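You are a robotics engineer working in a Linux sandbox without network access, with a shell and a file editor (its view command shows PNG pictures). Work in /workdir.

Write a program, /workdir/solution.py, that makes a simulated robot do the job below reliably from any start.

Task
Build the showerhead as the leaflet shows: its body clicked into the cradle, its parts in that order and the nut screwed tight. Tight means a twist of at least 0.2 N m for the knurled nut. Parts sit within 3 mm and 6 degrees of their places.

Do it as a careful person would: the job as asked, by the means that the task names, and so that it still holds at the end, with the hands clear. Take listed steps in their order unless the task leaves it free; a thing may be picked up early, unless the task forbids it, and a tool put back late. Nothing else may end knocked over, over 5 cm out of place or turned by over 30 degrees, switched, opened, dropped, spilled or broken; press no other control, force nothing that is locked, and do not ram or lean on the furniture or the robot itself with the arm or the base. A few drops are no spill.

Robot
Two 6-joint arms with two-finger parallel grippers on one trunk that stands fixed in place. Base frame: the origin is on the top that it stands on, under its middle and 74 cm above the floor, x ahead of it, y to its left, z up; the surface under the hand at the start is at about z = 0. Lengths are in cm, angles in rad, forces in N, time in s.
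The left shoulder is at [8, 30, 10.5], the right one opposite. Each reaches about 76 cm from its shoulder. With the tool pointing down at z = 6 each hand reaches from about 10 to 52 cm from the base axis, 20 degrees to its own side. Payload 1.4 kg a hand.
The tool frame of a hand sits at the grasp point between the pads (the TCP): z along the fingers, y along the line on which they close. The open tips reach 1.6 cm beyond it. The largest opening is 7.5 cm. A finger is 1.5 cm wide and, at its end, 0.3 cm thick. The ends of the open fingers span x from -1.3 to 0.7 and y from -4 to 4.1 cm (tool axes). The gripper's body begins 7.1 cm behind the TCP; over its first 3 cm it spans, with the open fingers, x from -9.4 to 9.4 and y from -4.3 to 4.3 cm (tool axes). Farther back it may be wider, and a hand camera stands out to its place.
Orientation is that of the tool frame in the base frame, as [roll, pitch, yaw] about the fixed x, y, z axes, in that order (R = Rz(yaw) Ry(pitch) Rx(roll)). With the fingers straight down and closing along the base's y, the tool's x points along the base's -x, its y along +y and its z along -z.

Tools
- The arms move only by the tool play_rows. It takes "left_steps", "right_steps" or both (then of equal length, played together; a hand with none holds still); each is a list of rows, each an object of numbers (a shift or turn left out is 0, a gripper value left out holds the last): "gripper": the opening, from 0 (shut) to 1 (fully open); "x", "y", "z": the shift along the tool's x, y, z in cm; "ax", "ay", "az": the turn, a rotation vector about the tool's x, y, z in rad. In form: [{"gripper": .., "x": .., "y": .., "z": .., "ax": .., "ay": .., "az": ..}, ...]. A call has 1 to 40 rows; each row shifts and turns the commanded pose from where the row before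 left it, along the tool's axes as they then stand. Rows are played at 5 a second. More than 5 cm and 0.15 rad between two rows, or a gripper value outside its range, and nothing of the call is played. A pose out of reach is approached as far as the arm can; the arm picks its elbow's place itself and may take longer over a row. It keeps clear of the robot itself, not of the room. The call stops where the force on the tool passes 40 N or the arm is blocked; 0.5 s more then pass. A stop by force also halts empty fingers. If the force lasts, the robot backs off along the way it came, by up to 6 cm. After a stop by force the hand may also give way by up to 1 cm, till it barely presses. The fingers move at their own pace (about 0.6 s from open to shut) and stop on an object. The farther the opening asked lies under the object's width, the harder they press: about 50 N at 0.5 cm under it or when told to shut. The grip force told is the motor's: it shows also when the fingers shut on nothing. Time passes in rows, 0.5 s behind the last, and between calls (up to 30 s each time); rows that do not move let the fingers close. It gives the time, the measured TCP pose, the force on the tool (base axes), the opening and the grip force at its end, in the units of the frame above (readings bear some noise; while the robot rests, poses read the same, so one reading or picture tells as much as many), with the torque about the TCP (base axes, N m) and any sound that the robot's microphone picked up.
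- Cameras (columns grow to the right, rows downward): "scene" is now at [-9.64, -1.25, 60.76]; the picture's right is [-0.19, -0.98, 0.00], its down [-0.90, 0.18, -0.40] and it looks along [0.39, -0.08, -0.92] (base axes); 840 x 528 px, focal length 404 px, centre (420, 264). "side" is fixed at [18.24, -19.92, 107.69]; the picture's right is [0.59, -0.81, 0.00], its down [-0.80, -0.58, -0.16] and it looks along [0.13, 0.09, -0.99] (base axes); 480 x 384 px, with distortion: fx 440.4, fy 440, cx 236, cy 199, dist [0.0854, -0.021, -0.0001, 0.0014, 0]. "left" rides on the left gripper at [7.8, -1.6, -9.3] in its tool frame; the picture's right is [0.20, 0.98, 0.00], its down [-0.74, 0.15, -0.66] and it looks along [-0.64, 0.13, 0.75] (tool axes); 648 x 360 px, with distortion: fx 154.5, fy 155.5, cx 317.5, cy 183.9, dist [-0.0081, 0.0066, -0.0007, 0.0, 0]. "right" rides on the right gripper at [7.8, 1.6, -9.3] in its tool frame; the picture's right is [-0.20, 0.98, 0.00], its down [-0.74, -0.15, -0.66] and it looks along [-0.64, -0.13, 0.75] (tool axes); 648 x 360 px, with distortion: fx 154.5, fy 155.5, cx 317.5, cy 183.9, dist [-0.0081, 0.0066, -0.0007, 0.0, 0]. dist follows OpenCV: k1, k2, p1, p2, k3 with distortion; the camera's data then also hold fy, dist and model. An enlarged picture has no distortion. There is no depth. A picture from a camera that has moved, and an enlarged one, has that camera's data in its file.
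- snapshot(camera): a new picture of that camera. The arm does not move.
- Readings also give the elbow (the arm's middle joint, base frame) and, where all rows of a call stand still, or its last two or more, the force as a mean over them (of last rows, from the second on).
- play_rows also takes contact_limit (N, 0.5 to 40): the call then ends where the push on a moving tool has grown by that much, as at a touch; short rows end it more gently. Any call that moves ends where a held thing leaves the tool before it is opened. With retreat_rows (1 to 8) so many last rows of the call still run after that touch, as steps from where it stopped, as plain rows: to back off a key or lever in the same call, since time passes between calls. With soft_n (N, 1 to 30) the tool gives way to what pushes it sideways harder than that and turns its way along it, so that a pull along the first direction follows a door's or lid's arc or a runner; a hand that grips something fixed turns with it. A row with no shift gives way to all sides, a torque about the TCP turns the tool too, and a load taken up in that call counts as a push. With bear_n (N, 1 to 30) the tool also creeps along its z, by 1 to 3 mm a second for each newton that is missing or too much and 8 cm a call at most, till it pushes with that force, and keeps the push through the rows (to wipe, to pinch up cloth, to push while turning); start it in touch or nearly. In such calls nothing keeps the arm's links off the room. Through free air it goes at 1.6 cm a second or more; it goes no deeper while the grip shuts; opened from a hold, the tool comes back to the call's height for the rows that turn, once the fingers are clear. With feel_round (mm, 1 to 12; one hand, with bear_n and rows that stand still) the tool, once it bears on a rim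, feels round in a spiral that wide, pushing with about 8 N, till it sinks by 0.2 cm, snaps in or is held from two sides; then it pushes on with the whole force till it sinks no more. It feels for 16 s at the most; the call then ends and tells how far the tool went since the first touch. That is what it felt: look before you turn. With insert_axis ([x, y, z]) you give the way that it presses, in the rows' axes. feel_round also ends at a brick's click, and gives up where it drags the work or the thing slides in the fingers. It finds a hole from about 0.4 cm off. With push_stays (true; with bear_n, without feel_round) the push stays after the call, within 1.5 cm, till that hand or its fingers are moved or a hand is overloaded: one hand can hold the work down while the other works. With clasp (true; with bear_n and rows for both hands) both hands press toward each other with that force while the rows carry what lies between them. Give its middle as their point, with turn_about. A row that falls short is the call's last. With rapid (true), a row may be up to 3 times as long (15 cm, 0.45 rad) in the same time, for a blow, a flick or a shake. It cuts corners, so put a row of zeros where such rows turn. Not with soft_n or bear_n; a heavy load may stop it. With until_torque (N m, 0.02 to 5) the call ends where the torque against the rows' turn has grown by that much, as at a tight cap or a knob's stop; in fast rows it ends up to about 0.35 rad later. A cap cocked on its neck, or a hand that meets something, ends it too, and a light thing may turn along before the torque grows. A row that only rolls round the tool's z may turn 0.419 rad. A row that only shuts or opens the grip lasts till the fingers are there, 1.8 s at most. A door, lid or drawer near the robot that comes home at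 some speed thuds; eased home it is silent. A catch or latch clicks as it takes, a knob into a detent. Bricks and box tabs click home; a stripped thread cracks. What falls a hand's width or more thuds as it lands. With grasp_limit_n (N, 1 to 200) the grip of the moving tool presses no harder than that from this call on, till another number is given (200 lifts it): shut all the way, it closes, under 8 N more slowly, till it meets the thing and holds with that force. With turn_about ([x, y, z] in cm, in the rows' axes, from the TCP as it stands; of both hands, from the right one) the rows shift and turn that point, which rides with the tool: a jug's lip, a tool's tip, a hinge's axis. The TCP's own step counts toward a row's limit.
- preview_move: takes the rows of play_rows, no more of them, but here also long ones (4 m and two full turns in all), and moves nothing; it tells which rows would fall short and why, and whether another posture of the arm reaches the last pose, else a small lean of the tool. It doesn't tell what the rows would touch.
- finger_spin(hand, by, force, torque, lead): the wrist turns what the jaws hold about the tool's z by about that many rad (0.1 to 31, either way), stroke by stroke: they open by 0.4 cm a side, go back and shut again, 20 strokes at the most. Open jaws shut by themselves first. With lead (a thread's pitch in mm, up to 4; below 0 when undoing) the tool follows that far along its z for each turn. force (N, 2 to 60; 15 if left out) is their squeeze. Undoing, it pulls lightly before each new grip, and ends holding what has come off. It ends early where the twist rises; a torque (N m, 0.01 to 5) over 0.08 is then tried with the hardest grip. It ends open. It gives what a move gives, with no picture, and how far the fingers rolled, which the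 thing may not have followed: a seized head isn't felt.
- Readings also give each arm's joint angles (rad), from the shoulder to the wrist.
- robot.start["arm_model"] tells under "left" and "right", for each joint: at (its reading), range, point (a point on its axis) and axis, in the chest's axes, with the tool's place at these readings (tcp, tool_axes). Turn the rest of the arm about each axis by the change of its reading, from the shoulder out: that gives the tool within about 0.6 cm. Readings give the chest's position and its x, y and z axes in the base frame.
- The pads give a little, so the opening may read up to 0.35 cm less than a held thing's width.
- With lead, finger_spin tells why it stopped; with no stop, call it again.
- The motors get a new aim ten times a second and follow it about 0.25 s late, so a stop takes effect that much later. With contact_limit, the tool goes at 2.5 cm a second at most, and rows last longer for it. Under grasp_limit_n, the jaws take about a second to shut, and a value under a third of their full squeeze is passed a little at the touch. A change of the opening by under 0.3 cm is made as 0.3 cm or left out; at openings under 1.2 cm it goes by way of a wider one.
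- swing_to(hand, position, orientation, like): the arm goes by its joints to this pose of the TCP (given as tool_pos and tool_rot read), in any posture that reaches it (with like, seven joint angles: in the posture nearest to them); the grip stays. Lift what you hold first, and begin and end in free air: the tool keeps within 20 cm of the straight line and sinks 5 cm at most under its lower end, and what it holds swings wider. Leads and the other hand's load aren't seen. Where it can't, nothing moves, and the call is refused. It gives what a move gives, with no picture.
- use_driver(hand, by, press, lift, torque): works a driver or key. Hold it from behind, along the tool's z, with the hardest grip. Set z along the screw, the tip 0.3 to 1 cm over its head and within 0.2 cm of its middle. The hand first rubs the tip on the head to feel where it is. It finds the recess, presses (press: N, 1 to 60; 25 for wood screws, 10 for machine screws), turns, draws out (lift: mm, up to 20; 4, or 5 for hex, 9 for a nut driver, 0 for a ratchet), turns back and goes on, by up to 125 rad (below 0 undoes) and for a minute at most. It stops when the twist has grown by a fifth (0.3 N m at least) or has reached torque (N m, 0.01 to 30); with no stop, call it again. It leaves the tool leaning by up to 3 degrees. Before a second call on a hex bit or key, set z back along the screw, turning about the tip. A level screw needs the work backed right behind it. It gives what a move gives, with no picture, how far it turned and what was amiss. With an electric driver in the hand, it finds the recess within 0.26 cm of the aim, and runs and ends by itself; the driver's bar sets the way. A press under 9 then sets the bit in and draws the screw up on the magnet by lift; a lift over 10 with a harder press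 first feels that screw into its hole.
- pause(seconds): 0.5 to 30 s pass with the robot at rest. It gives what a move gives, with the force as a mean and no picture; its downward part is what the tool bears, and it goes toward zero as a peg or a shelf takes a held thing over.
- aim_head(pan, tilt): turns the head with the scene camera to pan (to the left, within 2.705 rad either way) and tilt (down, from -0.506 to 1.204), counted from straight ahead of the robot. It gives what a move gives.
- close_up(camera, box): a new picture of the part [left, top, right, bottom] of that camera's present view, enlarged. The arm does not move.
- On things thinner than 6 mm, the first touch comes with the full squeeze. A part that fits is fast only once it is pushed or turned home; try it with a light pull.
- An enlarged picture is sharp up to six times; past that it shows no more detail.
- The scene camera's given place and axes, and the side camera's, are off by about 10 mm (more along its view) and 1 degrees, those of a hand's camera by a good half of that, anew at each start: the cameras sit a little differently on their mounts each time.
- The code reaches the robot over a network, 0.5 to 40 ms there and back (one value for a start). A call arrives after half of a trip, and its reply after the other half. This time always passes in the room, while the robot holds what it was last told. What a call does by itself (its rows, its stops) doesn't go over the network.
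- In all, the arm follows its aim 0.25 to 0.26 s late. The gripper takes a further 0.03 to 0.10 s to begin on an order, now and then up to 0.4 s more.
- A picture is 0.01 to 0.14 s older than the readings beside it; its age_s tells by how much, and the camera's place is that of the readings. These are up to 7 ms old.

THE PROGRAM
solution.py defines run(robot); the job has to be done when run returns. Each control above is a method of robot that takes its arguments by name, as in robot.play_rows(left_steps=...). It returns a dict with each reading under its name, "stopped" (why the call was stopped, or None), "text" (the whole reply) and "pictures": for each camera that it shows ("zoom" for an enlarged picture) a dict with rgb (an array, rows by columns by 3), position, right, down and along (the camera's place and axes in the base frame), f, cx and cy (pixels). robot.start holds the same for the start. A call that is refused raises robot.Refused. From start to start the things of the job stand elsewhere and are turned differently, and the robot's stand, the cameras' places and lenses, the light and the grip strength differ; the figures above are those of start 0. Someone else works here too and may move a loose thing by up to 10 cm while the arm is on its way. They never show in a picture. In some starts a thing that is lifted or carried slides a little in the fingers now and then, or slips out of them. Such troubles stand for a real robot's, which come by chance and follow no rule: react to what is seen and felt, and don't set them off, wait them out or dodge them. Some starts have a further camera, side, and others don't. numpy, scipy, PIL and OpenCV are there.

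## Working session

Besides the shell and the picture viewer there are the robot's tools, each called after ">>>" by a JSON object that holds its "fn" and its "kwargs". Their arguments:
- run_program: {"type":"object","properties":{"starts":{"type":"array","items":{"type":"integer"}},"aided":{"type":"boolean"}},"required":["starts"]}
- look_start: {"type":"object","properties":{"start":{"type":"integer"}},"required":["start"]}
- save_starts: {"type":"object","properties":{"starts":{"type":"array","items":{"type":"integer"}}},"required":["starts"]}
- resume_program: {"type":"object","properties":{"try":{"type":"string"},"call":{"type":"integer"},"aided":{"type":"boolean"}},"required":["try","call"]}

Start 0 reads:
clock: 0.0
left_tool_pos: [30.65, 29.39, 13.32]
left_tool_rot: [-3.126, -0.009, -3.136]
left_force: [-0.2, 0.6, -0.1]
left_wrist_torque: [-0.01, -0.01, -0.01]
left_gripper_width: 7.5
left_grip_force: 0.1
left_joint angles: [0.01, 0.077, 0.0, 1.714, 1.358, 1.555, 0.016]
left_elbow: [10.01, 29.99, 36.81]
right_tool_pos: [39.81, -29.32, 12.08]
right_tool_rot: [3.126, -0.021, 3.131]
right_force: [0.3, 0.1, -1.1]
right_wrist_torque: [0.02, 0.0, -0.01]
right_gripper_width: 7.5
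right_grip_force: 0.0
right_joint angles: [0.01, 0.452, 0.0, 1.288, 1.421, 1.555, 0.019]
right_elbow: [19.5, -29.92, 34.18]
chest position: [0.0, 0.01, 10.51]
chest axes: [[1.0, 0.0, 0.0], [0.0, 1.0, 0.0], [0.0, 0.0, 1.0]]
head pan, tilt: [-0.194, 1.161]
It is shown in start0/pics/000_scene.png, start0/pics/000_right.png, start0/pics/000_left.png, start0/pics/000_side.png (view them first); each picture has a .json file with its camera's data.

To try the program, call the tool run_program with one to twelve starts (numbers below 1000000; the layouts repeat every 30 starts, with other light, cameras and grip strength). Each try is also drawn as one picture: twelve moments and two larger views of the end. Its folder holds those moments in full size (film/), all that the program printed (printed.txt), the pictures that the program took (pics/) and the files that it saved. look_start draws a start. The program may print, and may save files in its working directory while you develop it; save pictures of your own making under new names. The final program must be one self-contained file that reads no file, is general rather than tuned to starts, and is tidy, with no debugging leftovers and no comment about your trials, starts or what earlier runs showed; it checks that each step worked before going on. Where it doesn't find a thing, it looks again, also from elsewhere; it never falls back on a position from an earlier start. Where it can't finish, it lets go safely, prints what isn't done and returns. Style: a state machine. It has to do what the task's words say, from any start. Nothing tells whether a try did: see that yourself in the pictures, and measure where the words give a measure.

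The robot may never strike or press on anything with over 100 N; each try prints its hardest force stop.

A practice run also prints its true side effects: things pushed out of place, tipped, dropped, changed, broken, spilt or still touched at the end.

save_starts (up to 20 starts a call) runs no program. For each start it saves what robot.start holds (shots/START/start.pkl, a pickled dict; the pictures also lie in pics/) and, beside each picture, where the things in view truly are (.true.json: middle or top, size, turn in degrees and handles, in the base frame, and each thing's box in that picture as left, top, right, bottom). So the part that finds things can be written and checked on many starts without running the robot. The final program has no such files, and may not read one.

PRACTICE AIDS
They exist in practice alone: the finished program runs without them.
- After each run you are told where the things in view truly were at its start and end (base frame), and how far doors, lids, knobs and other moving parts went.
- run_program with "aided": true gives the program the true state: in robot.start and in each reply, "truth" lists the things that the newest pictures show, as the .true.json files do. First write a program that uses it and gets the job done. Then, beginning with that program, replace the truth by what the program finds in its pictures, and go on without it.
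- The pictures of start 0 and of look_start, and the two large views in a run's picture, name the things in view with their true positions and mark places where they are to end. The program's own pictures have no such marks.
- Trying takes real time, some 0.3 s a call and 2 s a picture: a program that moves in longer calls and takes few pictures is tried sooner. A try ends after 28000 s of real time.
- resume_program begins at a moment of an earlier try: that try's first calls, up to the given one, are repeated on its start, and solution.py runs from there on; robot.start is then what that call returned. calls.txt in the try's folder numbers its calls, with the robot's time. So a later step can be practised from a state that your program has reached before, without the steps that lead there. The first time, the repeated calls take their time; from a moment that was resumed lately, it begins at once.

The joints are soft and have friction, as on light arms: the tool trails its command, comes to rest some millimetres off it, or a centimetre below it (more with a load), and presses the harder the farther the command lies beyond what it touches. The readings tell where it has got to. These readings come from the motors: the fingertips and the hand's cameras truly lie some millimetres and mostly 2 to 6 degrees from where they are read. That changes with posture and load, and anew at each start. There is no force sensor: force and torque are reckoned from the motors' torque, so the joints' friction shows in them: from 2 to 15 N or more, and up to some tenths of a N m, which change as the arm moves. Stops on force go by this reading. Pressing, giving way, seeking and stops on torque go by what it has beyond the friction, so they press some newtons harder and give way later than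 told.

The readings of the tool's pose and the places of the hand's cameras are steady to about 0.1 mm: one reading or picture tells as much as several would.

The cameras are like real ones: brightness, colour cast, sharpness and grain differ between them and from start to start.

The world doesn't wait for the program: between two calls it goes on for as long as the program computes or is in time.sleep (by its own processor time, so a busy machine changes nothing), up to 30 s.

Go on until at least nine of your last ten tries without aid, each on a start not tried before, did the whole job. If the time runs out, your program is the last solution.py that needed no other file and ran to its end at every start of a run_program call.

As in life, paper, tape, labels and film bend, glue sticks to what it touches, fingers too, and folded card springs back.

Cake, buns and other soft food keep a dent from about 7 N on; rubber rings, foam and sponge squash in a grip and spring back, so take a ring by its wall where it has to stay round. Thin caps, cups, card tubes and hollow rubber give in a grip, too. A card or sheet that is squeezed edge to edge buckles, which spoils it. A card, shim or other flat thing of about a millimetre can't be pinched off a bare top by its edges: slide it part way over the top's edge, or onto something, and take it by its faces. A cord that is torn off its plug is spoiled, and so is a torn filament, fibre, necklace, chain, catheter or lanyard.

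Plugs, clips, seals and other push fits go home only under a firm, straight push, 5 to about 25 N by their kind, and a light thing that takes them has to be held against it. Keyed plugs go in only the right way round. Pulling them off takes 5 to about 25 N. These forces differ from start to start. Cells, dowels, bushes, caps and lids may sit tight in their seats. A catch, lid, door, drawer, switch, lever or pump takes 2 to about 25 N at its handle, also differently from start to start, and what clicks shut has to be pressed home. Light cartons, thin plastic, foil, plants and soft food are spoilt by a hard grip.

```bash
cd /workdir; ls -laR . | head -60; cat start0/pics/*.json; nproc; free -g; python3 -V
```

```text
.:
total 16
drwxr-xr-x  4 agent agent 4096 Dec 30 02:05 .
drwxr-xr-x 22 root  root  4096 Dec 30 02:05 ..
drwxr-xr-x  2 agent agent 4096 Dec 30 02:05 pics
drwxr-xr-x  3 agent agent 4096 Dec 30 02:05 start0

./pics:
total 8
drwxr-xr-x 2 agent agent 4096 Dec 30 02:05 .
drwxr-xr-x 4 agent agent 4096 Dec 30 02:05 ..

./start0:
total 12
drwxr-xr-x 3 agent agent 4096 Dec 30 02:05 .
drwxr-xr-x 4 agent agent 4096 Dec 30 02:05 ..
drwxr-xr-x 2 agent agent 4096 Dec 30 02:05 pics

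./start0/pics:
total 1488
drwxr-xr-x 2 agent agent   4096 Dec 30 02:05 .
drwxr-xr-x 3 agent agent   4096 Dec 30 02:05 ..
-rw-r--r-- 1 agent agent    270 Jan  1  1970 000_left.json
-rw-r--r-- 1 agent agent 323020 Jan  1  1970 000_left.png
-rw-r--r-- 1 agent agent    272 Jan  1  1970 000_right.json
-rw-r--r-- 1 agent agent 313318 Jan  1  1970 000_right.png
-rw-r--r-- 1 agent agent    196 Jan  1  1970 000_scene.json
-rw-r--r-- 1 agent agent 594005 Jan  1  1970 000_scene.png
-rw-r--r-- 1 agent agent    275 Jan  1  1970 000_side.json
-rw-r--r-- 1 agent agent 260357 Jan  1  1970 000_side.png
{"position": [22.98, 27.87, 22.82], "right": [-0.2078, 0.978, -0.015], "down": [0.7431, 0.1678, 0.6479], "along": [0.6361, 0.1234, -0.7616], "f": 154.5, "cx": 317.5, "cy": 183.9, "fy": 155.5, "dist": [-0.0081, 0.0066, -0.0007, 0.0, 0], "model": "radial", "age_s": 0.021}{"position": [32.31, -27.82, 21.67], "right": [0.2126, 0.977, 0.0108], "down": [0.7497, -0.1701, 0.6395], "along": [0.6267, -0.1279, -0.7687], "f": 154.5, "cx": 317.5, "cy": 183.9, "fy": 155.5, "dist": [-0.0081, 0.0066, -0.0007, 0.0, 0], "model": "radial", "age_s": 0.039}{"position": [-9.64, -1.25, 60.76], "right": [-0.1926, -0.9813, 0.0], "down": [-0.8997, 0.1766, -0.3992], "along": [0.3917, -0.0769, -0.9169], "f": 403.9, "cx": 420.0, "cy": 264.0, "age_s": 0.052}{"position": [18.24, -19.92, 107.69], "right": [0.5923, -0.8057, 0.0], "down": [-0.7955, -0.5848, -0.1586], "along": [0.1278, 0.0939, -0.9873], "f": 440.4, "cx": 236.0, "cy": 199.0, "fy": 440.0, "dist": [0.0854, -0.021, -0.0001, 0.0014, 0], "model": "radial", "age_s": 0.057}2
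               total        used        free      shared  buff/cache   available
Mem:               3           0           3           0           0           3
Swap:              0           0           0
Python 3.13.15
```

View /workdir/start0/pics/000_scene.png

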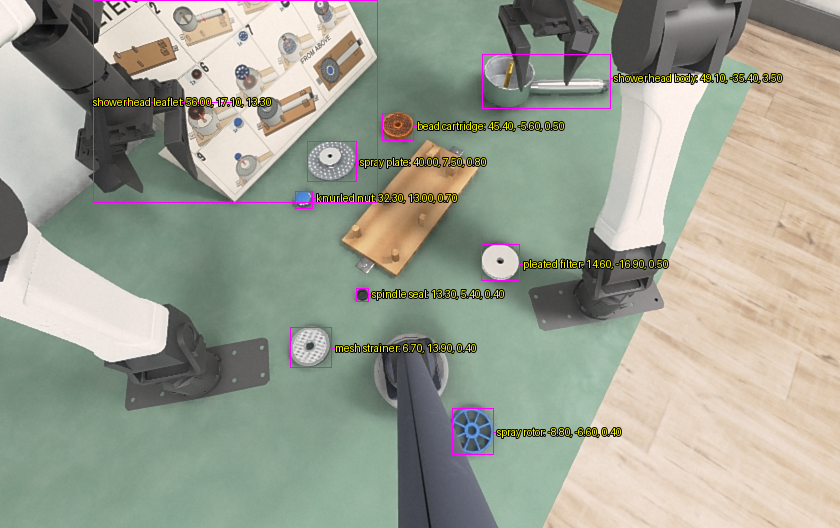

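View /workdir/start0/pics/000_right.png

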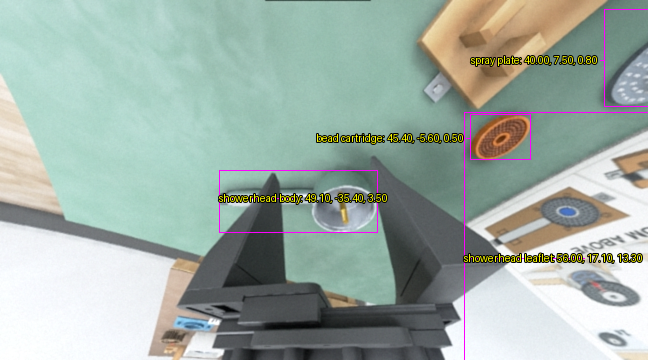

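View /workdir/start0/pics/000_left.png

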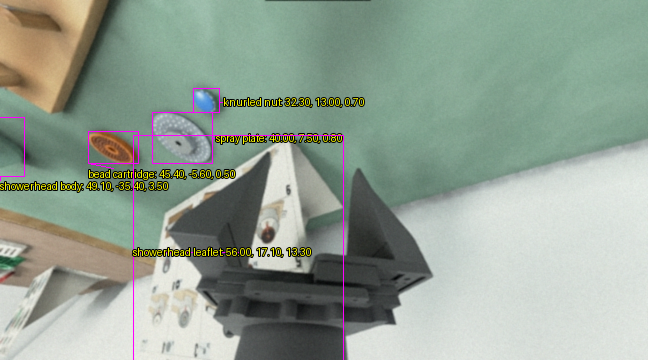

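View /workdir/start0/pics/000_side.png

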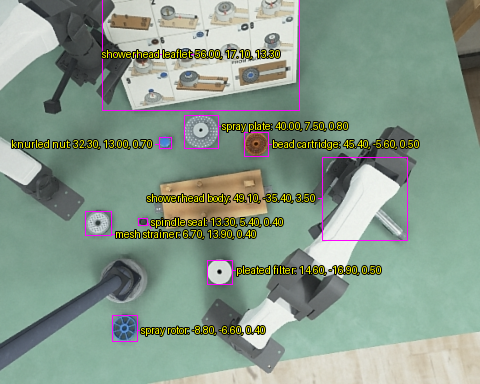

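>>> {"fn": "save_starts", "kwargs": {"starts": [0,1,2,3,4,5,6,7,8,9,10,11,12,13,14,15,16,17,18,19]}}

```text
shots/0: start.pkl, pics/000_scene.true.json, pics/000_right.true.json, pics/000_left.true.json, pics/000_side.true.json
shots/1: start.pkl, pics/000_scene.true.json, pics/000_right.true.json, pics/000_left.true.json, pics/000_side.true.json
shots/2: start.pkl, pics/000_scene.true.json, pics/000_right.true.json, pics/000_left.true.json, pics/000_side.true.json
shots/3: start.pkl, pics/000_scene.true.json, pics/000_right.true.json, pics/000_left.true.json, pics/000_side.true.json
shots/4: start.pkl, pics/000_scene.true.json, pics/000_right.true.json, pics/000_left.true.json, pics/000_side.true.json
shots/5: start.pkl, pics/000_scene.true.json, pics/000_right.true.json, pics/000_left.true.json, pics/000_side.true.json
shots/6: start.pkl, pics/000_scene.true.json, pics/000_right.true.json, pics/000_left.true.json, pics/000_side.true.json
shots/7: start.pkl, pics/000_scene.true.json, pics/000_right.true.json, pics/000_left.true.json, pics/000_side.true.json
shots/8: start.pkl, pics/000_scene.true.json, pics/000_right.true.json, pics/000_left.true.json, pics/000_side.true.json
shots/9: start.pkl, pics/000_scene.true.json, pics/000_right.true.json, pics/000_left.true.json, pics/000_side.true.json
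shots/10: start.pkl, pics/000_scene.true.json, pics/000_right.true.json, pics/000_left.true.json, pics/000_side.true.json
shots/11: start.pkl, pics/000_scene.true.json, pics/000_right.true.json, pics/000_left.true.json, pics/000_side.true.json
shots/12: start.pkl, pics/000_scene.true.json, pics/000_right.true.json, pics/000_left.true.json, pics/000_side.true.json
shots/13: start.pkl, pics/000_scene.true.json, pics/000_right.true.json, pics/000_left.true.json, pics/000_side.true.json
shots/14: start.pkl, pics/000_scene.true.json, pics/000_right.true.json, pics/000_left.true.json, pics/000_side.true.json
shots/15: start.pkl, pics/000_scene.true.json, pics/000_right.true.json, pics/000_left.true.json, pics/000_side.true.json
shots/16: start.pkl, pics/000_scene.true.json, pics/000_right.true.json, pics/000_left.true.json, pics/000_side.true.json
shots/17: start.pkl, pics/000_scene.true.json, pics/000_right.true.json, pics/000_left.true.json, pics/000_side.true.json
shots/18: start.pkl, pics/000_scene.true.json, pics/000_right.true.json, pics/000_left.true.json, pics/000_side.true.json
shots/19: start.pkl, pics/000_scene.true.json, pics/000_right.true.json, pics/000_left.true.json, pics/000_side.true.json
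```

>>> {"fn": "look_start", "kwargs": {"start": 1}}

```text
clock: 0.0
left_tool_pos: [39.8, 29.38, 11.34]
left_tool_rot: [-3.13, -0.007, -3.138]
left_force: [-0.3, -0.4, -0.1]
left_wrist_torque: [-0.01, 0.0, 0.02]
left_gripper_width: 7.49
left_grip_force: 0.1
left_joint angles: [0.01, 0.438, 0.0, 1.337, 1.375, 1.559, 0.014]
left_elbow: [19.21, 29.89, 34.42]
right_tool_pos: [39.76, -29.37, 12.19]
right_tool_rot: [3.126, -0.019, 3.136]
right_force: [0.1, 0.4, -0.1]
right_wrist_torque: [0.01, 0.0, 0.0]
right_gripper_width: 7.49
right_grip_force: 0.2
right_joint angles: [0.009, 0.449, 0.0, 1.288, 1.422, 1.555, 0.014]
right_elbow: [19.49, -29.89, 34.29]
chest position: [-0.0, -0.01, 10.49]
chest axes: [[1.0, 0.0, 0.0], [0.0, 1.0, 0.0], [0.0, 0.0, 1.0]]
head pan, tilt: [0.068, 1.068]
pictures: runs/002_start1/pics/000_scene.png, runs/002_start1/pics/000_right.png, runs/002_start1/pics/000_left.png, runs/002_start1/pics/000_side.png
```

```bash
cd /workdir; ls shots/0 shots/0/pics runs runs/*; cat shots/0/pics/000_scene.true.json; python3 -c "
import pickle
d=pickle.load(open('shots/0/start.pkl','rb'))
for k,v in d.items():
    if k!='pictures': print(k,':',v)
for k,v in d['pictures'].items():
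    print(k,{a:(b if a!='rgb' else b.shape) for a,b in v.items()})
"; pip list 2>/dev/null
```

```text
runs:
002_start1

runs/002_start1:
pics

shots/0:
pics
start.pkl

shots/0/pics:
000_left.json
000_left.png
000_left.true.json
000_right.json
000_right.png
000_right.true.json
000_scene.json
000_scene.png
000_scene.true.json
000_side.json
000_side.png
000_side.true.json
{"time_s": 0.0, "things": [{"name": "mesh strainer", "centre": [6.7, 13.9, 0.4], "size": [5.8, 5.8, 0.8], "yaw": -21.0, "tilt": 0, "foot_top_z": [0.0, 0.8], "box": [290, 327, 331, 367]}, {"name": "pleated filter", "centre": [14.6, -16.9, 0.5], "size": [5.8, 5.8, 1.0], "yaw": 162.0, "tilt": 0, "foot_top_z": [0.0, 1.0], "box": [481, 244, 519, 280]}, {"name": "bead cartridge", "centre": [45.4, -5.6, 0.5], "size": [5.8, 5.8, 1.0], "yaw": 143.0, "tilt": 0, "foot_top_z": [0.0, 1.0], "box": [382, 113, 413, 140]}, {"name": "spray rotor", "centre": [-8.8, -6.6, 0.4], "size": [5.6, 5.6, 0.8], "yaw": -126.0, "tilt": 0, "foot_top_z": [0.0, 0.8], "box": [452, 408, 493, 454]}, {"name": "spindle seal", "centre": [13.3, 5.4, 0.4], "size": [1.8, 1.8, 0.8], "yaw": 75.0, "tilt": 0, "foot_top_z": [0.0, 0.8], "box": [356, 288, 368, 301]}, {"name": "spray plate", "centre": [40.0, 7.5, 0.8], "size": [8.7, 8.7, 1.6], "yaw": 65.0, "tilt": 0, "foot_top_z": [0.0, 1.6], "box": [307, 141, 356, 181]}, {"name": "showerhead body", "centre": [49.1, -35.4, 3.5], "size": [24.6, 9.4, 7.0], "yaw": -100.0, "tilt": 0, "foot_top_z": [0.0, 7.0], "box": [482, 54, 610, 108]}, {"name": "knurled nut", "centre": [32.3, 13.0, 0.7], "size": [2.8, 2.8, 1.4], "yaw": -42.0, "tilt": 0, "foot_top_z": [0.0, 1.5], "box": [295, 191, 312, 208]}, {"name": "showerhead leaflet", "centre": [56.0, 17.1, 13.3], "size": [42.0, 19.3, 26.5], "yaw": -44.0, "tilt": 0, "foot_top_z":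 [0.0, 26.5], "box": [93, 0, 377, 202]}]}stopped : None
text : clock: 0.0
left_tool_pos: [30.65, 29.39, 13.32]
left_tool_rot: [-3.126, -0.009, -3.136]
left_force: [-0.2, 0.6, -0.1]
left_wrist_torque: [-0.01, -0.01, -0.01]
left_gripper_width: 7.5
left_grip_force: 0.1
left_joint angles: [0.01, 0.077, 0.0, 1.714, 1.358, 1.555, 0.016]
left_elbow: [10.01, 29.99, 36.81]
right_tool_pos: [39.81, -29.32, 12.08]
right_tool_rot: [3.126, -0.021, 3.131]
right_force: [0.3, 0.1, -1.1]
right_wrist_torque: [0.02, 0.0, -0.01]
right_gripper_width: 7.5
right_grip_force: 0.0
right_joint angles: [0.01, 0.452, 0.0, 1.288, 1.421, 1.555, 0.019]
right_elbow: [19.5, -29.92, 34.18]
chest position: [0.0, 0.01, 10.51]
chest axes: [[1.0, 0.0, 0.0], [0.0, 1.0, 0.0], [0.0, 0.0, 1.0]]
head pan, tilt: [-0.194, 1.161]
clock : 0.0
left_tool_pos : [30.65, 29.39, 13.32]
left_tool_rot : [-3.126, -0.009, -3.136]
left_force : [-0.2, 0.6, -0.1]
left_wrist_torque : [-0.01, -0.01, -0.01]
left_gripper_width : 7.5
left_grip_force : 0.1
left_joint angles : [0.01, 0.077, 0.0, 1.714, 1.358, 1.555, 0.016]
left_elbow : [10.01, 29.99, 36.81]
right_tool_pos : [39.81, -29.32, 12.08]
right_tool_rot : [3.126, -0.021, 3.131]
right_force : [0.3, 0.1, -1.1]
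right_wrist_torque : [0.02, 0.0, -0.01]
right_gripper_width : 7.5
right_grip_force : 0.0
right_joint angles : [0.01, 0.452, 0.0, 1.288, 1.421, 1.555, 0.019]
right_elbow : [19.5, -29.92, 34.18]
chest position : [0.0, 0.01, 10.51]
chest axes : [[1.0, 0.0, 0.0], [0.0, 1.0, 0.0], [0.0, 0.0, 1.0]]
head pan, tilt : [-0.194, 1.161]
arm_model : {'left': {'at': [0.01065, 0.07697, 0.0, 1.71461, 1.35804, 1.55422, 0.01518], 'range': [[-2.58309, 3.01942], [-1.53589, 2.05949], [0.0, 0.0], [0.03491, 3.05433], [-1.53589, 1.53589], [0.03491, 3.10669], [-2.05949, 2.05949]], 'point': [[6.0, 30.0, -4.09], [8.0, 29.98, 0.0], [8.0, 29.98, 0.0], [10.03, 29.95, 26.33], [35.25, 29.69, 26.81], [39.14, 29.65, 19.38], [35.16, 29.63, 15.88]], 'axis': [[0.0, 0.0, -1.0], [0.0106, 0.9999, 0.0], [0.0, 0.0, 0.0], [0.0106, 0.9999, 0.0], [0.0106, 0.9999, 0.0], [0.9999, -0.0106, -0.0082], [0.0084, 0.0164, 0.9998]], 'slides': [False, False, False, False, False, False, False], 'tcp': [30.65, 29.4, 2.82], 'tool_axes': [[-1.0, -0.0046, 0.0085], [-0.0048, 0.9999, -0.0164], [-0.0084, -0.0164, -0.9998]]}, 'right': {'at': [0.0096, 0.45221, 0.0, 1.2884, 1.4207, 1.55491, 0.01937], 'range': [[-2.58309, 3.01942], [-1.53589, 2.05949], [0.0, 0.0], [0.03491, 3.05433], [-1.53589, 1.53589], [0.03491, 3.10669], [-2.05949, 2.05949]], 'point': [[6.0, -30.0, -4.09], [8.0, -29.98, 0.0], [8.0, -29.98, 0.0], [19.54, -29.87, 23.75], [44.7, -29.62, 25.52], [48.5, -29.59, 18.05], [44.48, -29.57, 14.59]], 'axis': [[0.0, 0.0, 1.0], [-0.0096, 1.0, 0.0], [0.0, 0.0, 0.0], [-0.0096, 1.0, 0.0], [-0.0096, 1.0, 0.0], [-0.9998, -0.0096, 0.0198], [-0.0199, 0.0157, -0.9997]], 'slides': [False, False, False, False, False, False, False], 'tcp': [39.82, -29.33, 1.59], 'tool_axes': [[-0.9998, 0.0098, 0.0201], [0.0101, 0.9998, 0.0155], [-0.0199, 0.0157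, -0.9997]]}}
scene {'position': array([-9.64, -1.25, 60.76]), 'right': array([-0.1926, -0.9813,  0.    ]), 'down': array([-0.8997,  0.1766, -0.3992]), 'along': array([ 0.3917, -0.0769, -0.9169]), 'f': 403.9, 'cx': 420.0, 'cy': 264.0, 'age_s': 0.052, 'rgb': (528, 840, 3)}
right {'position': array([ 32.31, -27.82,  21.67]), 'right': array([0.2126, 0.977 , 0.0108]), 'down': array([ 0.7497, -0.1701,  0.6395]), 'along': array([ 0.6267, -0.1279, -0.7687]), 'f': 154.5, 'cx': 317.5, 'cy': 183.9, 'fy': 155.5, 'dist': array([-0.0081,  0.0066, -0.0007,  0.    ,  0.    ]), 'model': 'radial', 'age_s': 0.039, 'rgb': (360, 648, 3)}
left {'position': array([22.98, 27.87, 22.82]), 'right': array([-0.2078,  0.978 , -0.015 ]), 'down': array([0.7431, 0.1678, 0.6479]), 'along': array([ 0.6361,  0.1234, -0.7616]), 'f': 154.5, 'cx': 317.5, 'cy': 183.9, 'fy': 155.5, 'dist': array([-0.0081,  0.0066, -0.0007,  0.    ,  0.    ]), 'model': 'radial', 'age_s': 0.021, 'rgb': (360, 648, 3)}
side {'position': array([ 18.24, -19.92, 107.69]), 'right': array([ 0.5923, -0.8057,  0.    ]), 'down': array([-0.7955, -0.5848, -0.1586]), 'along': array([ 0.1278,  0.0939, -0.9873]), 'f': 440.4, 'cx': 236.0, 'cy': 199.0, 'fy': 440.0, 'dist': array([ 0.0854, -0.021 , -0.0001,  0.0014,  0.    ]), 'model': 'radial', 'age_s': 0.057, 'rgb': (384, 480, 3)}
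```

>>> {"fn": "save_starts", "kwargs": {"starts": [20,21,22,23,24,25,26,27,28,29]}}

```text
shots/20: start.pkl, pics/000_scene.true.json, pics/000_right.true.json, pics/000_left.true.json, pics/000_side.true.json
shots/21: start.pkl, pics/000_scene.true.json, pics/000_right.true.json, pics/000_left.true.json, pics/000_side.true.json
shots/22: start.pkl, pics/000_scene.true.json, pics/000_right.true.json, pics/000_left.true.json, pics/000_side.true.json
shots/23: start.pkl, pics/000_scene.true.json, pics/000_right.true.json, pics/000_left.true.json, pics/000_side.true.json
shots/24: start.pkl, pics/000_scene.true.json, pics/000_right.true.json, pics/000_left.true.json, pics/000_side.true.json
shots/25: start.pkl, pics/000_scene.true.json, pics/000_right.true.json, pics/000_left.true.json, pics/000_side.true.json
shots/26: start.pkl, pics/000_scene.true.json, pics/000_right.true.json, pics/000_left.true.json, pics/000_side.true.json
shots/27: start.pkl, pics/000_scene.true.json, pics/000_right.true.json, pics/000_left.true.json, pics/000_side.true.json
shots/28: start.pkl, pics/000_scene.true.json, pics/000_right.true.json, pics/000_left.true.json, pics/000_side.true.json
shots/29: start.pkl, pics/000_scene.true.json, pics/000_right.true.json, pics/000_left.true.json, pics/000_side.true.json
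```

View /workdir/runs/002_start1/pics/000_scene.png

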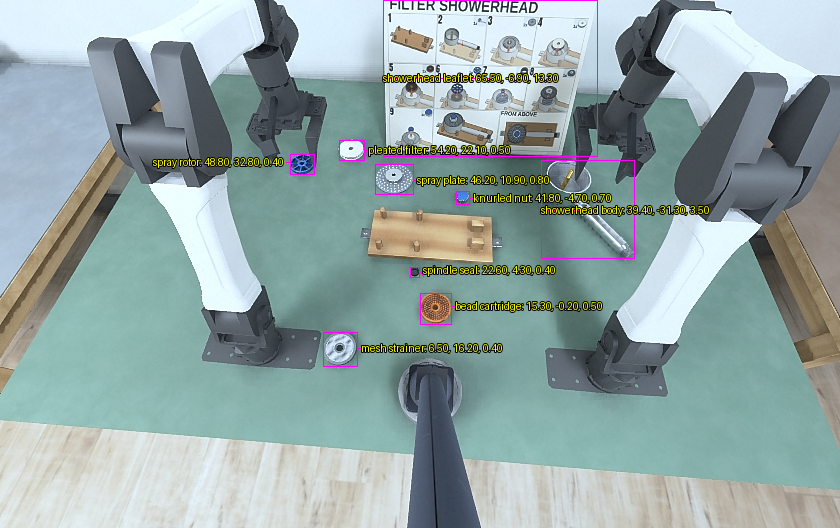

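```bash
cd /workdir; mkdir -p tmp dev; cat > dev/sheet.py <<'E'
import pickle, json, numpy as np, glob, os
from PIL import Image, ImageDraw
for part in range(5):
    im=Image.new('RGB',(840*2,528*3))
    for i in range(6):
        s=part*6+i
        d=pickle.load(open(f'shots/{s}/start.pkl','rb'))
        p=Image.fromarray(d['pictures']['scene']['rgb'])
        ImageDraw.Draw(p).text((5,5),str(s),fill=(255,0,0))
        im.paste(p,((i%2)*840,(i//2)*528))
    im.save(f'tmp/sheet{part}.png')
for s in range(30):
    d=pickle.load(open(f'shots/{s}/start.pkl','rb'))
    T={}
    for f in glob.glob(f'shots/{s}/pics/*.true.json'):
        for t in json.load(open(f))['things']: T[t['name']]=t
    print(s,list(d['pictures']),d['head pan, tilt'],d['pictures']['scene']['position'],d['pictures']['scene']['f'],d['pictures']['left']['f'], d['left_tool_pos'],d['right_tool_pos'])
    print('   ',' | '.join(f"{k.split()[-1]} {t['centre'][0]},{t['centre'][1]}"+(f" y{t['yaw']}" if 'showerhead' in k else '')+(f" tilt{t['tilt']}" if t['tilt'] else '') for k,t in sorted(T.items())))
    if s==0: S0={k:t['size'] for k,t in T.items()}
    print('   ',{k:t['size'] for k,t in T.items() if S0.get(k)!=t['size']})
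E
python3 dev/sheet.py
```

```text
0 ['scene', 'right', 'left', 'side'] [-0.194, 1.161] [-9.64 -1.25 60.76] 403.9 154.5 [30.65, 29.39, 13.32] [39.81, -29.32, 12.08]
    cartridge 45.4,-5.6 | nut 32.3,13.0 | strainer 6.7,13.9 | filter 14.6,-16.9 | body 49.1,-35.4 y-100.0 | leaflet 56.0,17.1 y-44.0 | seal 13.3,5.4 | plate 40.0,7.5 | rotor -8.8,-6.6
    {}
1 ['scene', 'right', 'left', 'side'] [0.068, 1.068] [-8.77  0.5  61.39] 355.0 154.5 [39.8, 29.38, 11.34] [39.76, -29.37, 12.19]
    cartridge 15.3,-0.2 | nut 41.8,-4.7 | strainer 6.5,16.2 | filter 54.2,22.1 | body 39.4,-31.3 y-145.0 | leaflet 65.5,-6.9 y-88.0 | seal 22.6,4.3 | plate 46.2,10.9 | rotor 48.8,32.8
    {}
2 ['scene', 'right', 'left', 'side'] [-0.222, 1.031] [-8.64 -1.66 61.67] 391.7 154.5 [39.86, 29.34, 11.3] [39.91, -29.35, 12.16]
    cartridge 45.2,-3.8 | nut 44.8,-15.6 | strainer 28.1,12.9 | filter 43.1,5.0 | body 35.3,-38.2 y-8.0 | leaflet 64.8,-16.4 y-88.0 | seal 19.4,16.2 | plate 14.5,-16.0 | rotor 20.1,23.6
    {}
3 ['scene', 'right', 'left', 'side'] [-0.14, 0.948] [-7.91 -1.14 62.33] 336.8 154.5 [39.88, 29.35, 11.23] [39.84, -29.37, 12.08]
    cartridge 12.7,2.9 | nut 13.6,-22.3 | strainer 20.0,25.2 | filter 43.3,-13.3 | body 22.8,-41.4 y125.0 | leaflet 62.2,-21.8 y-89.0 | seal 30.5,6.3 | plate 41.0,-23.6 | rotor 38.7,6.7
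    {}
4 ['scene', 'right', 'left', 'side'] [-0.075, 1.005] [-8.29 -0.58 61.86] 347.1 154.5 [39.8, 29.3, 11.23] [39.81, -29.42, 12.12]
    cartridge 26.1,5.0 | nut 34.9,7.7 | strainer 12.0,13.4 | filter 16.9,-17.1 | body 34.4,-50.6 y112.0 | leaflet 65.1,-16.9 y-91.0 | seal 47.6,-28.3 | plate 45.0,-20.6 | rotor 44.2,-8.9
    {}
5 ['scene', 'right', 'left', 'side'] [-0.26, 1.114] [-9.35 -1.77 61.08] 343.4 154.5 [39.81, 29.37, 10.66] [39.93, -29.36, 12.14]
    cartridge 13.3,21.2 | nut 36.5,-36.5 | strainer 24.8,9.9 | filter 49.6,-0.5 | body 33.6,-58.2 y-26.0 | leaflet 67.3,-24.7 y-94.0 | seal 34.0,6.2 | plate 14.9,-6.1 | rotor 29.9,23.2
    {}
6 ['scene', 'right', 'left', 'side'] [0.058, 1.096] [-8.98  0.41 61.2 ] 342.3 154.5 [39.77, 29.31, 11.29] [39.8, -29.43, 12.15]
    cartridge 16.9,3.6 | nut 16.0,-20.7 | strainer 38.7,11.7 | filter 40.9,28.8 | body 42.3,-29.9 y83.0 | leaflet 64.3,-12.1 y-88.0 | seal 33.2,25.1 | plate 45.4,0.4 | rotor 18.0,21.3
    {}
7 ['scene', 'right', 'left', 'side'] [-0.227, 0.93] [-7.93 -1.87 62.46] 419.4 154.5 [39.84, 29.24, 11.07] [39.64, -29.44, 12.51]
    cartridge 50.5,22.6 | nut 38.3,7.3 | strainer 18.0,15.2 | filter 17.6,6.2 | body 27.9,-41.9 y55.0 | leaflet 61.2,-14.5 y-92.0 | seal 28.5,34.7 | plate 43.4,-10.0 | rotor 16.1,-13.7
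    {}
8 ['scene', 'right', 'left', 'side'] [-0.253, 0.995] [-8.43 -1.96 61.94] 380.0 154.5 [39.76, 29.33, 11.24] [39.73, -29.36, 12.12]
    cartridge 12.2,-7.3 | nut 58.8,-29.7 | strainer 16.2,15.0 | filter 18.8,-14.9 | body 52.1,-46.2 y38.0 | leaflet 60.7,0.7 y-56.0 | seal 34.5,-1.6 | plate 31.4,-30.4 | rotor 24.5,8.8
    {}
9 ['scene', 'right', 'left', 'side'] [-0.592, 1.103] [-10.2   -3.89  61.15] 346.1 154.5 [39.78, 29.43, 11.35] [39.83, -29.35, 12.16]
    cartridge 13.3,-9.9 | nut 22.5,-20.7 | strainer 7.8,9.3 | filter 18.6,6.3 | body 41.9,-45.2 y-109.0 | leaflet 66.2,-18.2 y-94.0 | seal 40.3,-19.9 | plate 45.0,-4.3 | rotor 42.8,7.5
    {}
10 ['scene', 'right', 'left', 'side'] [-0.108, 1.011] [-8.34 -0.83 61.82] 366.0 154.5 [39.84, 29.3, 11.3] [39.93, -29.39, 12.13]
    cartridge 27.9,28.0 | nut 40.2,4.4 | strainer 11.7,9.4 | filter 38.1,31.5 | body 34.0,-23.3 y-162.0 | leaflet 67.2,8.1 y-85.0 | seal 41.7,25.1 | plate 48.3,13.2 | rotor 28.0,37.1
    {}
11 ['scene', 'right', 'left', 'side'] [0.08, 0.878] [-7.39  0.69 62.92] 322.2 154.5 [39.69, 29.37, 11.28] [39.83, -29.39, 12.11]
    cartridge 43.6,24.0 | nut 32.0,38.6 | strainer 49.6,38.0 | filter 24.0,29.1 | body 22.6,-13.4 y25.0 | leaflet 67.2,5.7 y-88.0 | seal 43.1,17.7 | plate 46.7,1.9 | rotor 19.6,49.1
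    {}
12 ['scene', 'right', 'left', 'side'] [0.04, 0.925] [-7.69  0.34 62.51] 340.7 154.5 [39.69, 29.3, 11.37] [39.91, -29.37, 12.17]
    cartridge 32.7,13.2 | nut 45.6,-17.0 | strainer 36.1,27.8 | filter 20.2,8.2 | body 37.9,-34.6 y-15.0 | leaflet 66.5,-4.9 y-92.0 | seal 24.4,18.6 | plate 47.3,10.0 | rotor 14.5,-9.0
    {}
13 ['scene', 'right', 'left', 'side'] [-0.44, 0.942] [-8.58 -3.49 62.37] 394.9 154.5 [30.88, 29.36, 17.83] [39.79, -29.36, 12.16]
    cartridge 17.0,13.3 | nut 53.9,2.7 | strainer 18.4,-10.4 | filter 34.6,-30.0 | body 78.7,-23.8 y-88.0 | leaflet 58.4,28.0 y1.0 | seal 25.4,-11.1 | plate 36.0,1.8 | rotor 51.2,-22.8
    {}
14 ['scene', 'right', 'left', 'side'] [-0.641, 1.112] [-10.47  -4.13  61.09] 313.8 154.5 [39.77, 29.4, 11.3] [39.95, -29.31, 12.13]
    cartridge 19.8,16.5 | nut 42.7,-9.2 | strainer 9.4,7.4 | filter 9.2,-7.2 | body 26.2,-44.3 y170.0 | leaflet 65.0,-8.4 y-91.0 | seal 50.6,-22.2 | plate 50.7,-36.3 | rotor 18.3,-28.3
    {}
15 ['scene', 'right', 'left', 'side'] [-0.087, 0.866] [-7.33 -0.76 63.01] 364.1 154.5 [39.81, 29.35, 11.31] [39.76, -29.35, 12.17]
    cartridge 34.8,25.8 | nut 14.6,-7.8 | strainer 18.0,13.9 | filter 30.1,39.6 | body 33.9,-34.2 y-65.0 | leaflet 62.9,-9.6 y-89.0 | seal 40.7,-6.0 | plate 42.4,8.7 | rotor 22.7,-1.7
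    {}
16 ['scene', 'right', 'left', 'side'] [-0.173, 1.045] [-8.68 -1.28 61.56] 412.7 154.5 [29.88, 24.23, 12.04] [39.81, -29.37, 12.15]
    cartridge 31.6,-28.8 | nut 29.2,1.3 | strainer 33.2,8.1 | filter 1.9,-17.4 | body 57.0,-37.4 y44.0 | leaflet 56.3,13.0 y-46.0 | seal 22.3,15.4 | plate 46.9,-3.7 | rotor 17.3,-19.2
    {}
17 ['scene', 'right', 'left', 'side'] [0.349, 1.012] [-8.77  2.63 61.82] 394.6 154.5 [39.86, 29.34, 11.2] [39.87, -29.4, 12.14]
    cartridge 48.5,19.1 | nut 24.0,4.9 | strainer 16.8,58.8 | filter 18.0,20.5 | body 31.3,-8.8 y153.0 | leaflet 66.6,26.7 y-93.0 | seal 12.4,48.1 | plate 37.0,45.3 | rotor 31.4,59.0
    {}
18 ['scene', 'right', 'left', 'side'] [0.002, 0.993] [-8.160e+00  2.000e-02  6.197e+01] 335.4 154.5 [39.87, 29.38, 11.25] [39.84, -29.4, 12.13]
    cartridge 41.5,14.2 | nut 33.2,11.1 | strainer 42.5,27.0 | filter 18.0,-12.3 | body 40.2,-27.5 y62.0 | leaflet 64.7,1.0 y-82.0 | seal 26.9,16.8 | plate 13.1,-2.0 | rotor 42.4,1.7
    {}
19 ['scene', 'right', 'left', 'side'] [-0.271, 1.134] [-9.53 -1.8  60.94] 334.7 154.5 [39.85, 29.37, 11.28] [39.78, -29.41, 12.09]
    cartridge 4.2,12.0 | nut 45.8,6.6 | strainer 41.3,27.2 | filter 19.1,9.3 | body 35.4,-37.8 y174.0 | leaflet 64.4,2.9 y-101.0 | seal 21.2,1.0 | plate 43.4,-11.6 | rotor 25.2,27.7
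    {}
20 ['scene', 'right', 'left', 'side'] [-0.3, 0.967] [-8.33 -2.37 62.17] 367.1 154.5 [39.86, 29.38, 11.33] [39.85, -29.37, 12.15]
    cartridge 29.1,27.0 | nut 47.2,-14.7 | strainer 11.0,13.7 | filter 19.3,0.6 | body 22.6,-41.5 y-119.0 | leaflet 68.2,-1.9 y-90.0 | seal 15.3,-12.2 | plate 50.9,-3.3 | rotor 25.7,13.5
    {}
21 ['scene', 'right', 'left', 'side'] [0.218, 1.044] [-8.72  1.62 61.58] 315.1 154.5 [39.74, 29.29, 11.56] [30.66, -29.34, 12.4]
    cartridge 59.7,49.5 | nut 49.9,12.0 | strainer 38.4,45.0 | filter 60.4,31.0 | body 12.8,5.0 y128.0 | leaflet 52.3,-13.2 y-114.0 | seal 46.8,38.6 | plate 27.3,24.7 | rotor 40.1,30.6
    {}
22 ['scene', 'right', 'left', 'side'] [0.131, 0.817] [-7.06  1.17 63.44] 353.0 154.5 [39.79, 29.31, 11.29] [39.75, -29.42, 12.15]
    cartridge 47.4,18.4 | nut 21.6,-15.5 | strainer 31.3,20.4 | filter 18.7,16.6 | body 41.8,-24.4 y50.0 | leaflet 68.0,-1.4 y-93.0 | seal 51.9,34.9 | plate 45.9,0.7 | rotor 29.2,33.7
    {}
23 ['scene', 'right', 'left', 'side'] [-0.204, 1.117] [-9.29 -1.39 61.05] 423.7 154.5 [39.81, 29.3, 11.3] [39.73, -29.33, 12.18]
    cartridge 28.9,19.2 | nut 36.8,21.4 | strainer 48.2,23.1 | filter 17.9,-15.2 | body 31.0,-38.9 y130.0 | leaflet 64.2,-2.6 y-89.0 | seal 25.6,11.8 | plate 47.8,-5.5 | rotor 22.4,29.8
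    {}
24 ['scene', 'right', 'left', 'side'] [-0.386, 0.997] [-8.76 -2.94 61.94] 352.1 154.5 [30.64, 29.3, 12.56] [39.89, -29.31, 12.07]
    cartridge 15.2,3.4 | nut 52.2,-16.4 | strainer 25.5,11.9 | filter 29.0,-23.4 | body 67.9,-42.4 y-12.0 | leaflet 58.7,8.3 y-46.0 | seal 22.8,-16.8 | plate 46.5,-6.2 | rotor 8.5,-9.1
    {}
25 ['scene', 'right', 'left', 'side'] [-0.255, 0.969] [-8.25 -2.02 62.16] 373.8 154.5 [39.72, 29.34, 10.5] [40.06, -29.32, 13.25]
    cartridge 25.6,15.6 | nut 27.8,7.6 | strainer 45.3,22.5 | filter 17.6,25.1 | body 37.2,-38.7 y-66.0 | leaflet 60.8,-10.3 y-81.0 | seal 40.3,-14.7 | plate 40.4,0.4 | rotor 13.6,-1.8
    {}
26 ['scene', 'right', 'left', 'side'] [-0.113, 0.946] [-7.87 -0.93 62.34] 407.4 154.5 [30.89, 29.33, 17.96] [39.92, -29.34, 12.16]
    cartridge 13.0,-2.4 | nut 39.5,-23.2 | strainer 22.6,-25.0 | filter 53.6,-26.4 | body 75.2,-3.9 y119.0 | leaflet 55.9,24.6 y-1.0 | seal 40.4,11.6 | plate 52.4,6.0 | rotor 23.2,-5.0
    {}
27 ['scene', 'right', 'left', 'side'] [-0.368, 1.131] [-9.72 -2.43 60.95] 408.7 154.5 [39.85, 29.31, 11.36] [39.82, -29.4, 12.16]
    cartridge 41.6,-0.8 | nut 48.1,-20.6 | strainer 30.0,13.4 | filter 12.4,0.9 | body 27.1,-40.0 y-170.0 | leaflet 64.7,-0.6 y-89.0 | seal 16.6,13.4 | plate 13.4,-10.9 | rotor 42.9,13.0
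    {}
28 ['scene', 'right', 'left', 'side'] [-0.115, 1.066] [-8.78 -0.84 61.41] 387.0 154.5 [39.78, 29.28, 11.29] [39.87, -29.39, 12.14]
    cartridge 32.4,18.0 | nut 21.3,-27.9 | strainer 10.5,-4.1 | filter 43.2,-11.1 | body 44.7,-37.3 y-100.0 | leaflet 66.6,3.5 y-86.0 | seal 3.6,14.3 | plate 44.0,28.0 | rotor 20.3,-10.2
    {}
29 ['scene', 'right', 'left', 'side'] [-0.194, 0.937] [-7.91 -1.58 62.42] 400.0 154.5 [39.8, 29.33, 11.34] [39.82, -29.57, 12.13]
    cartridge 13.4,-12.3 | nut 18.9,-29.7 | strainer 32.1,21.5 | filter 12.9,-0.4 | body 33.3,-47.1 y-28.0 | leaflet 60.6,-2.9 y-90.0 | seal 44.1,11.4 | plate 41.7,-2.2 | rotor 19.6,16.5
    {}
```

View /workdir/tmp/sheet0.png

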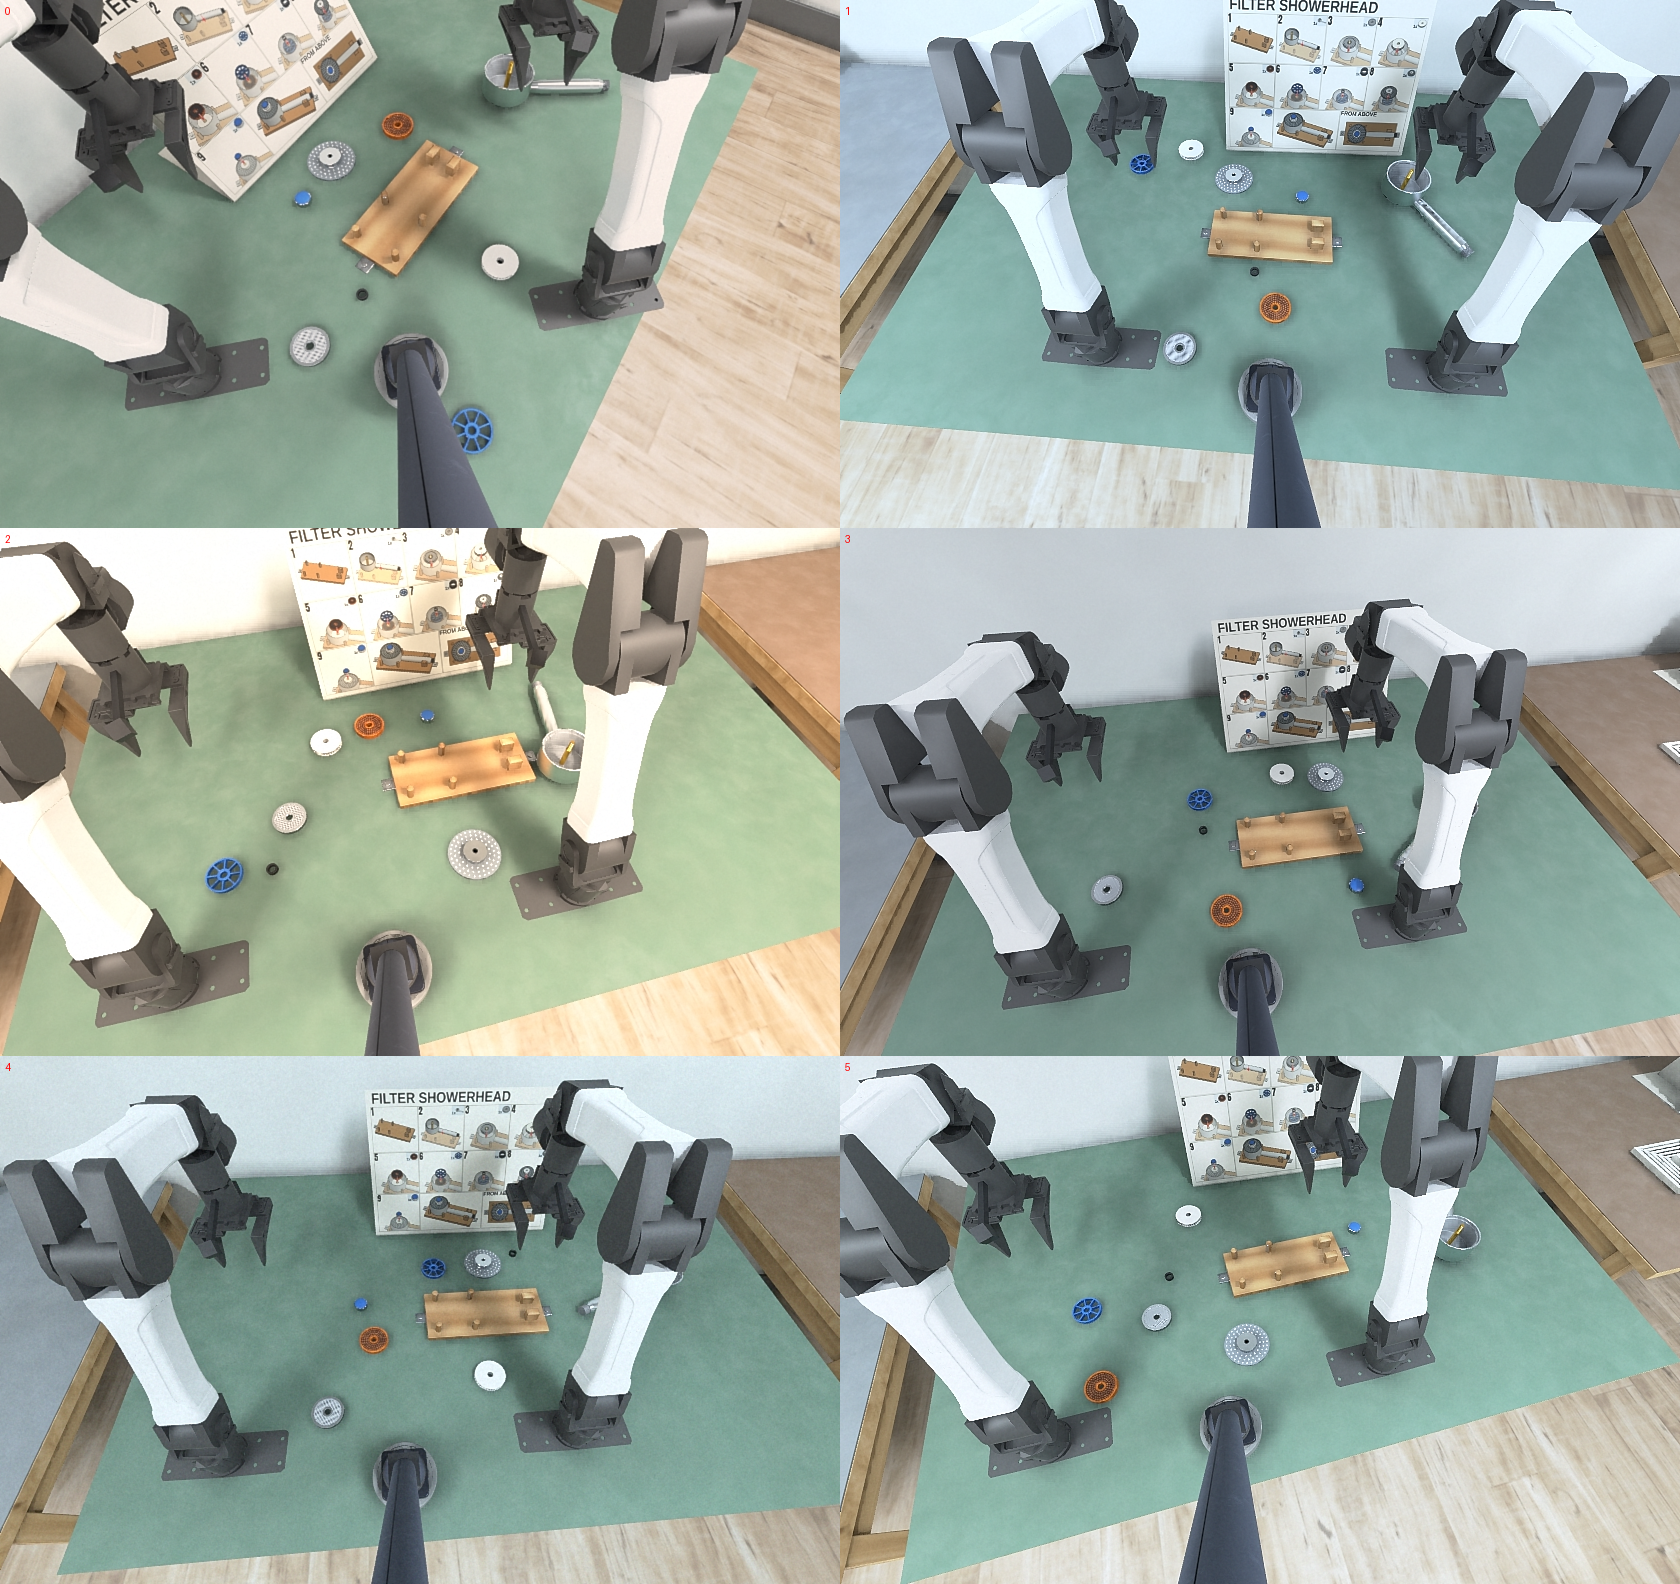

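```bash
cd /workdir; python3 - <<'E'
import pickle
from PIL import Image, ImageDraw
im=Image.new('RGB',(840*2,528*3))
for i,s in enumerate([13,17,21,26,24,16]):
    d=pickle.load(open(f'shots/{s}/start.pkl','rb'))
    p=Image.fromarray(d['pictures']['scene']['rgb'])
    ImageDraw.Draw(p).text((5,5),str(s),fill=(255,0,0))
    im.paste(p,((i%2)*840,(i//2)*528))
im.save('tmp/odd.png')
E
python3 -c "import numpy,scipy,cv2,PIL;print(numpy.__version__,scipy.__version__,cv2.__version__,PIL.__version__)"; python3 -m pip list 2>/dev/null; which gcc g++ cc; python3 -c "import matplotlib" ; python3 -c "import torch"; python3 -c "import sklearn"
```

```text
2.3.5 1.16.1 4.12.0 12.3.0which: no gcc in (/usr/local/sbin:/usr/local/bin:/usr/sbin:/usr/bin:/sbin:/bin)
which: no g++ in (/usr/local/sbin:/usr/local/bin:/usr/sbin:/usr/bin:/sbin:/bin)
which: no cc in (/usr/local/sbin:/usr/local/bin:/usr/sbin:/usr/bin:/sbin:/bin)
Traceback (most recent call last):
  File "<string>", line 1, in <module>
    import matplotlib
ModuleNotFoundError: No module named 'matplotlib'
Traceback (most recent call last):
  File "<string>", line 1, in <module>
    import torch
ModuleNotFoundError: No module named 'torch'
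Traceback (most recent call last):
  File "<string>", line 1, in <module>
    import sklearn
ModuleNotFoundError: No module named 'sklearn'
```

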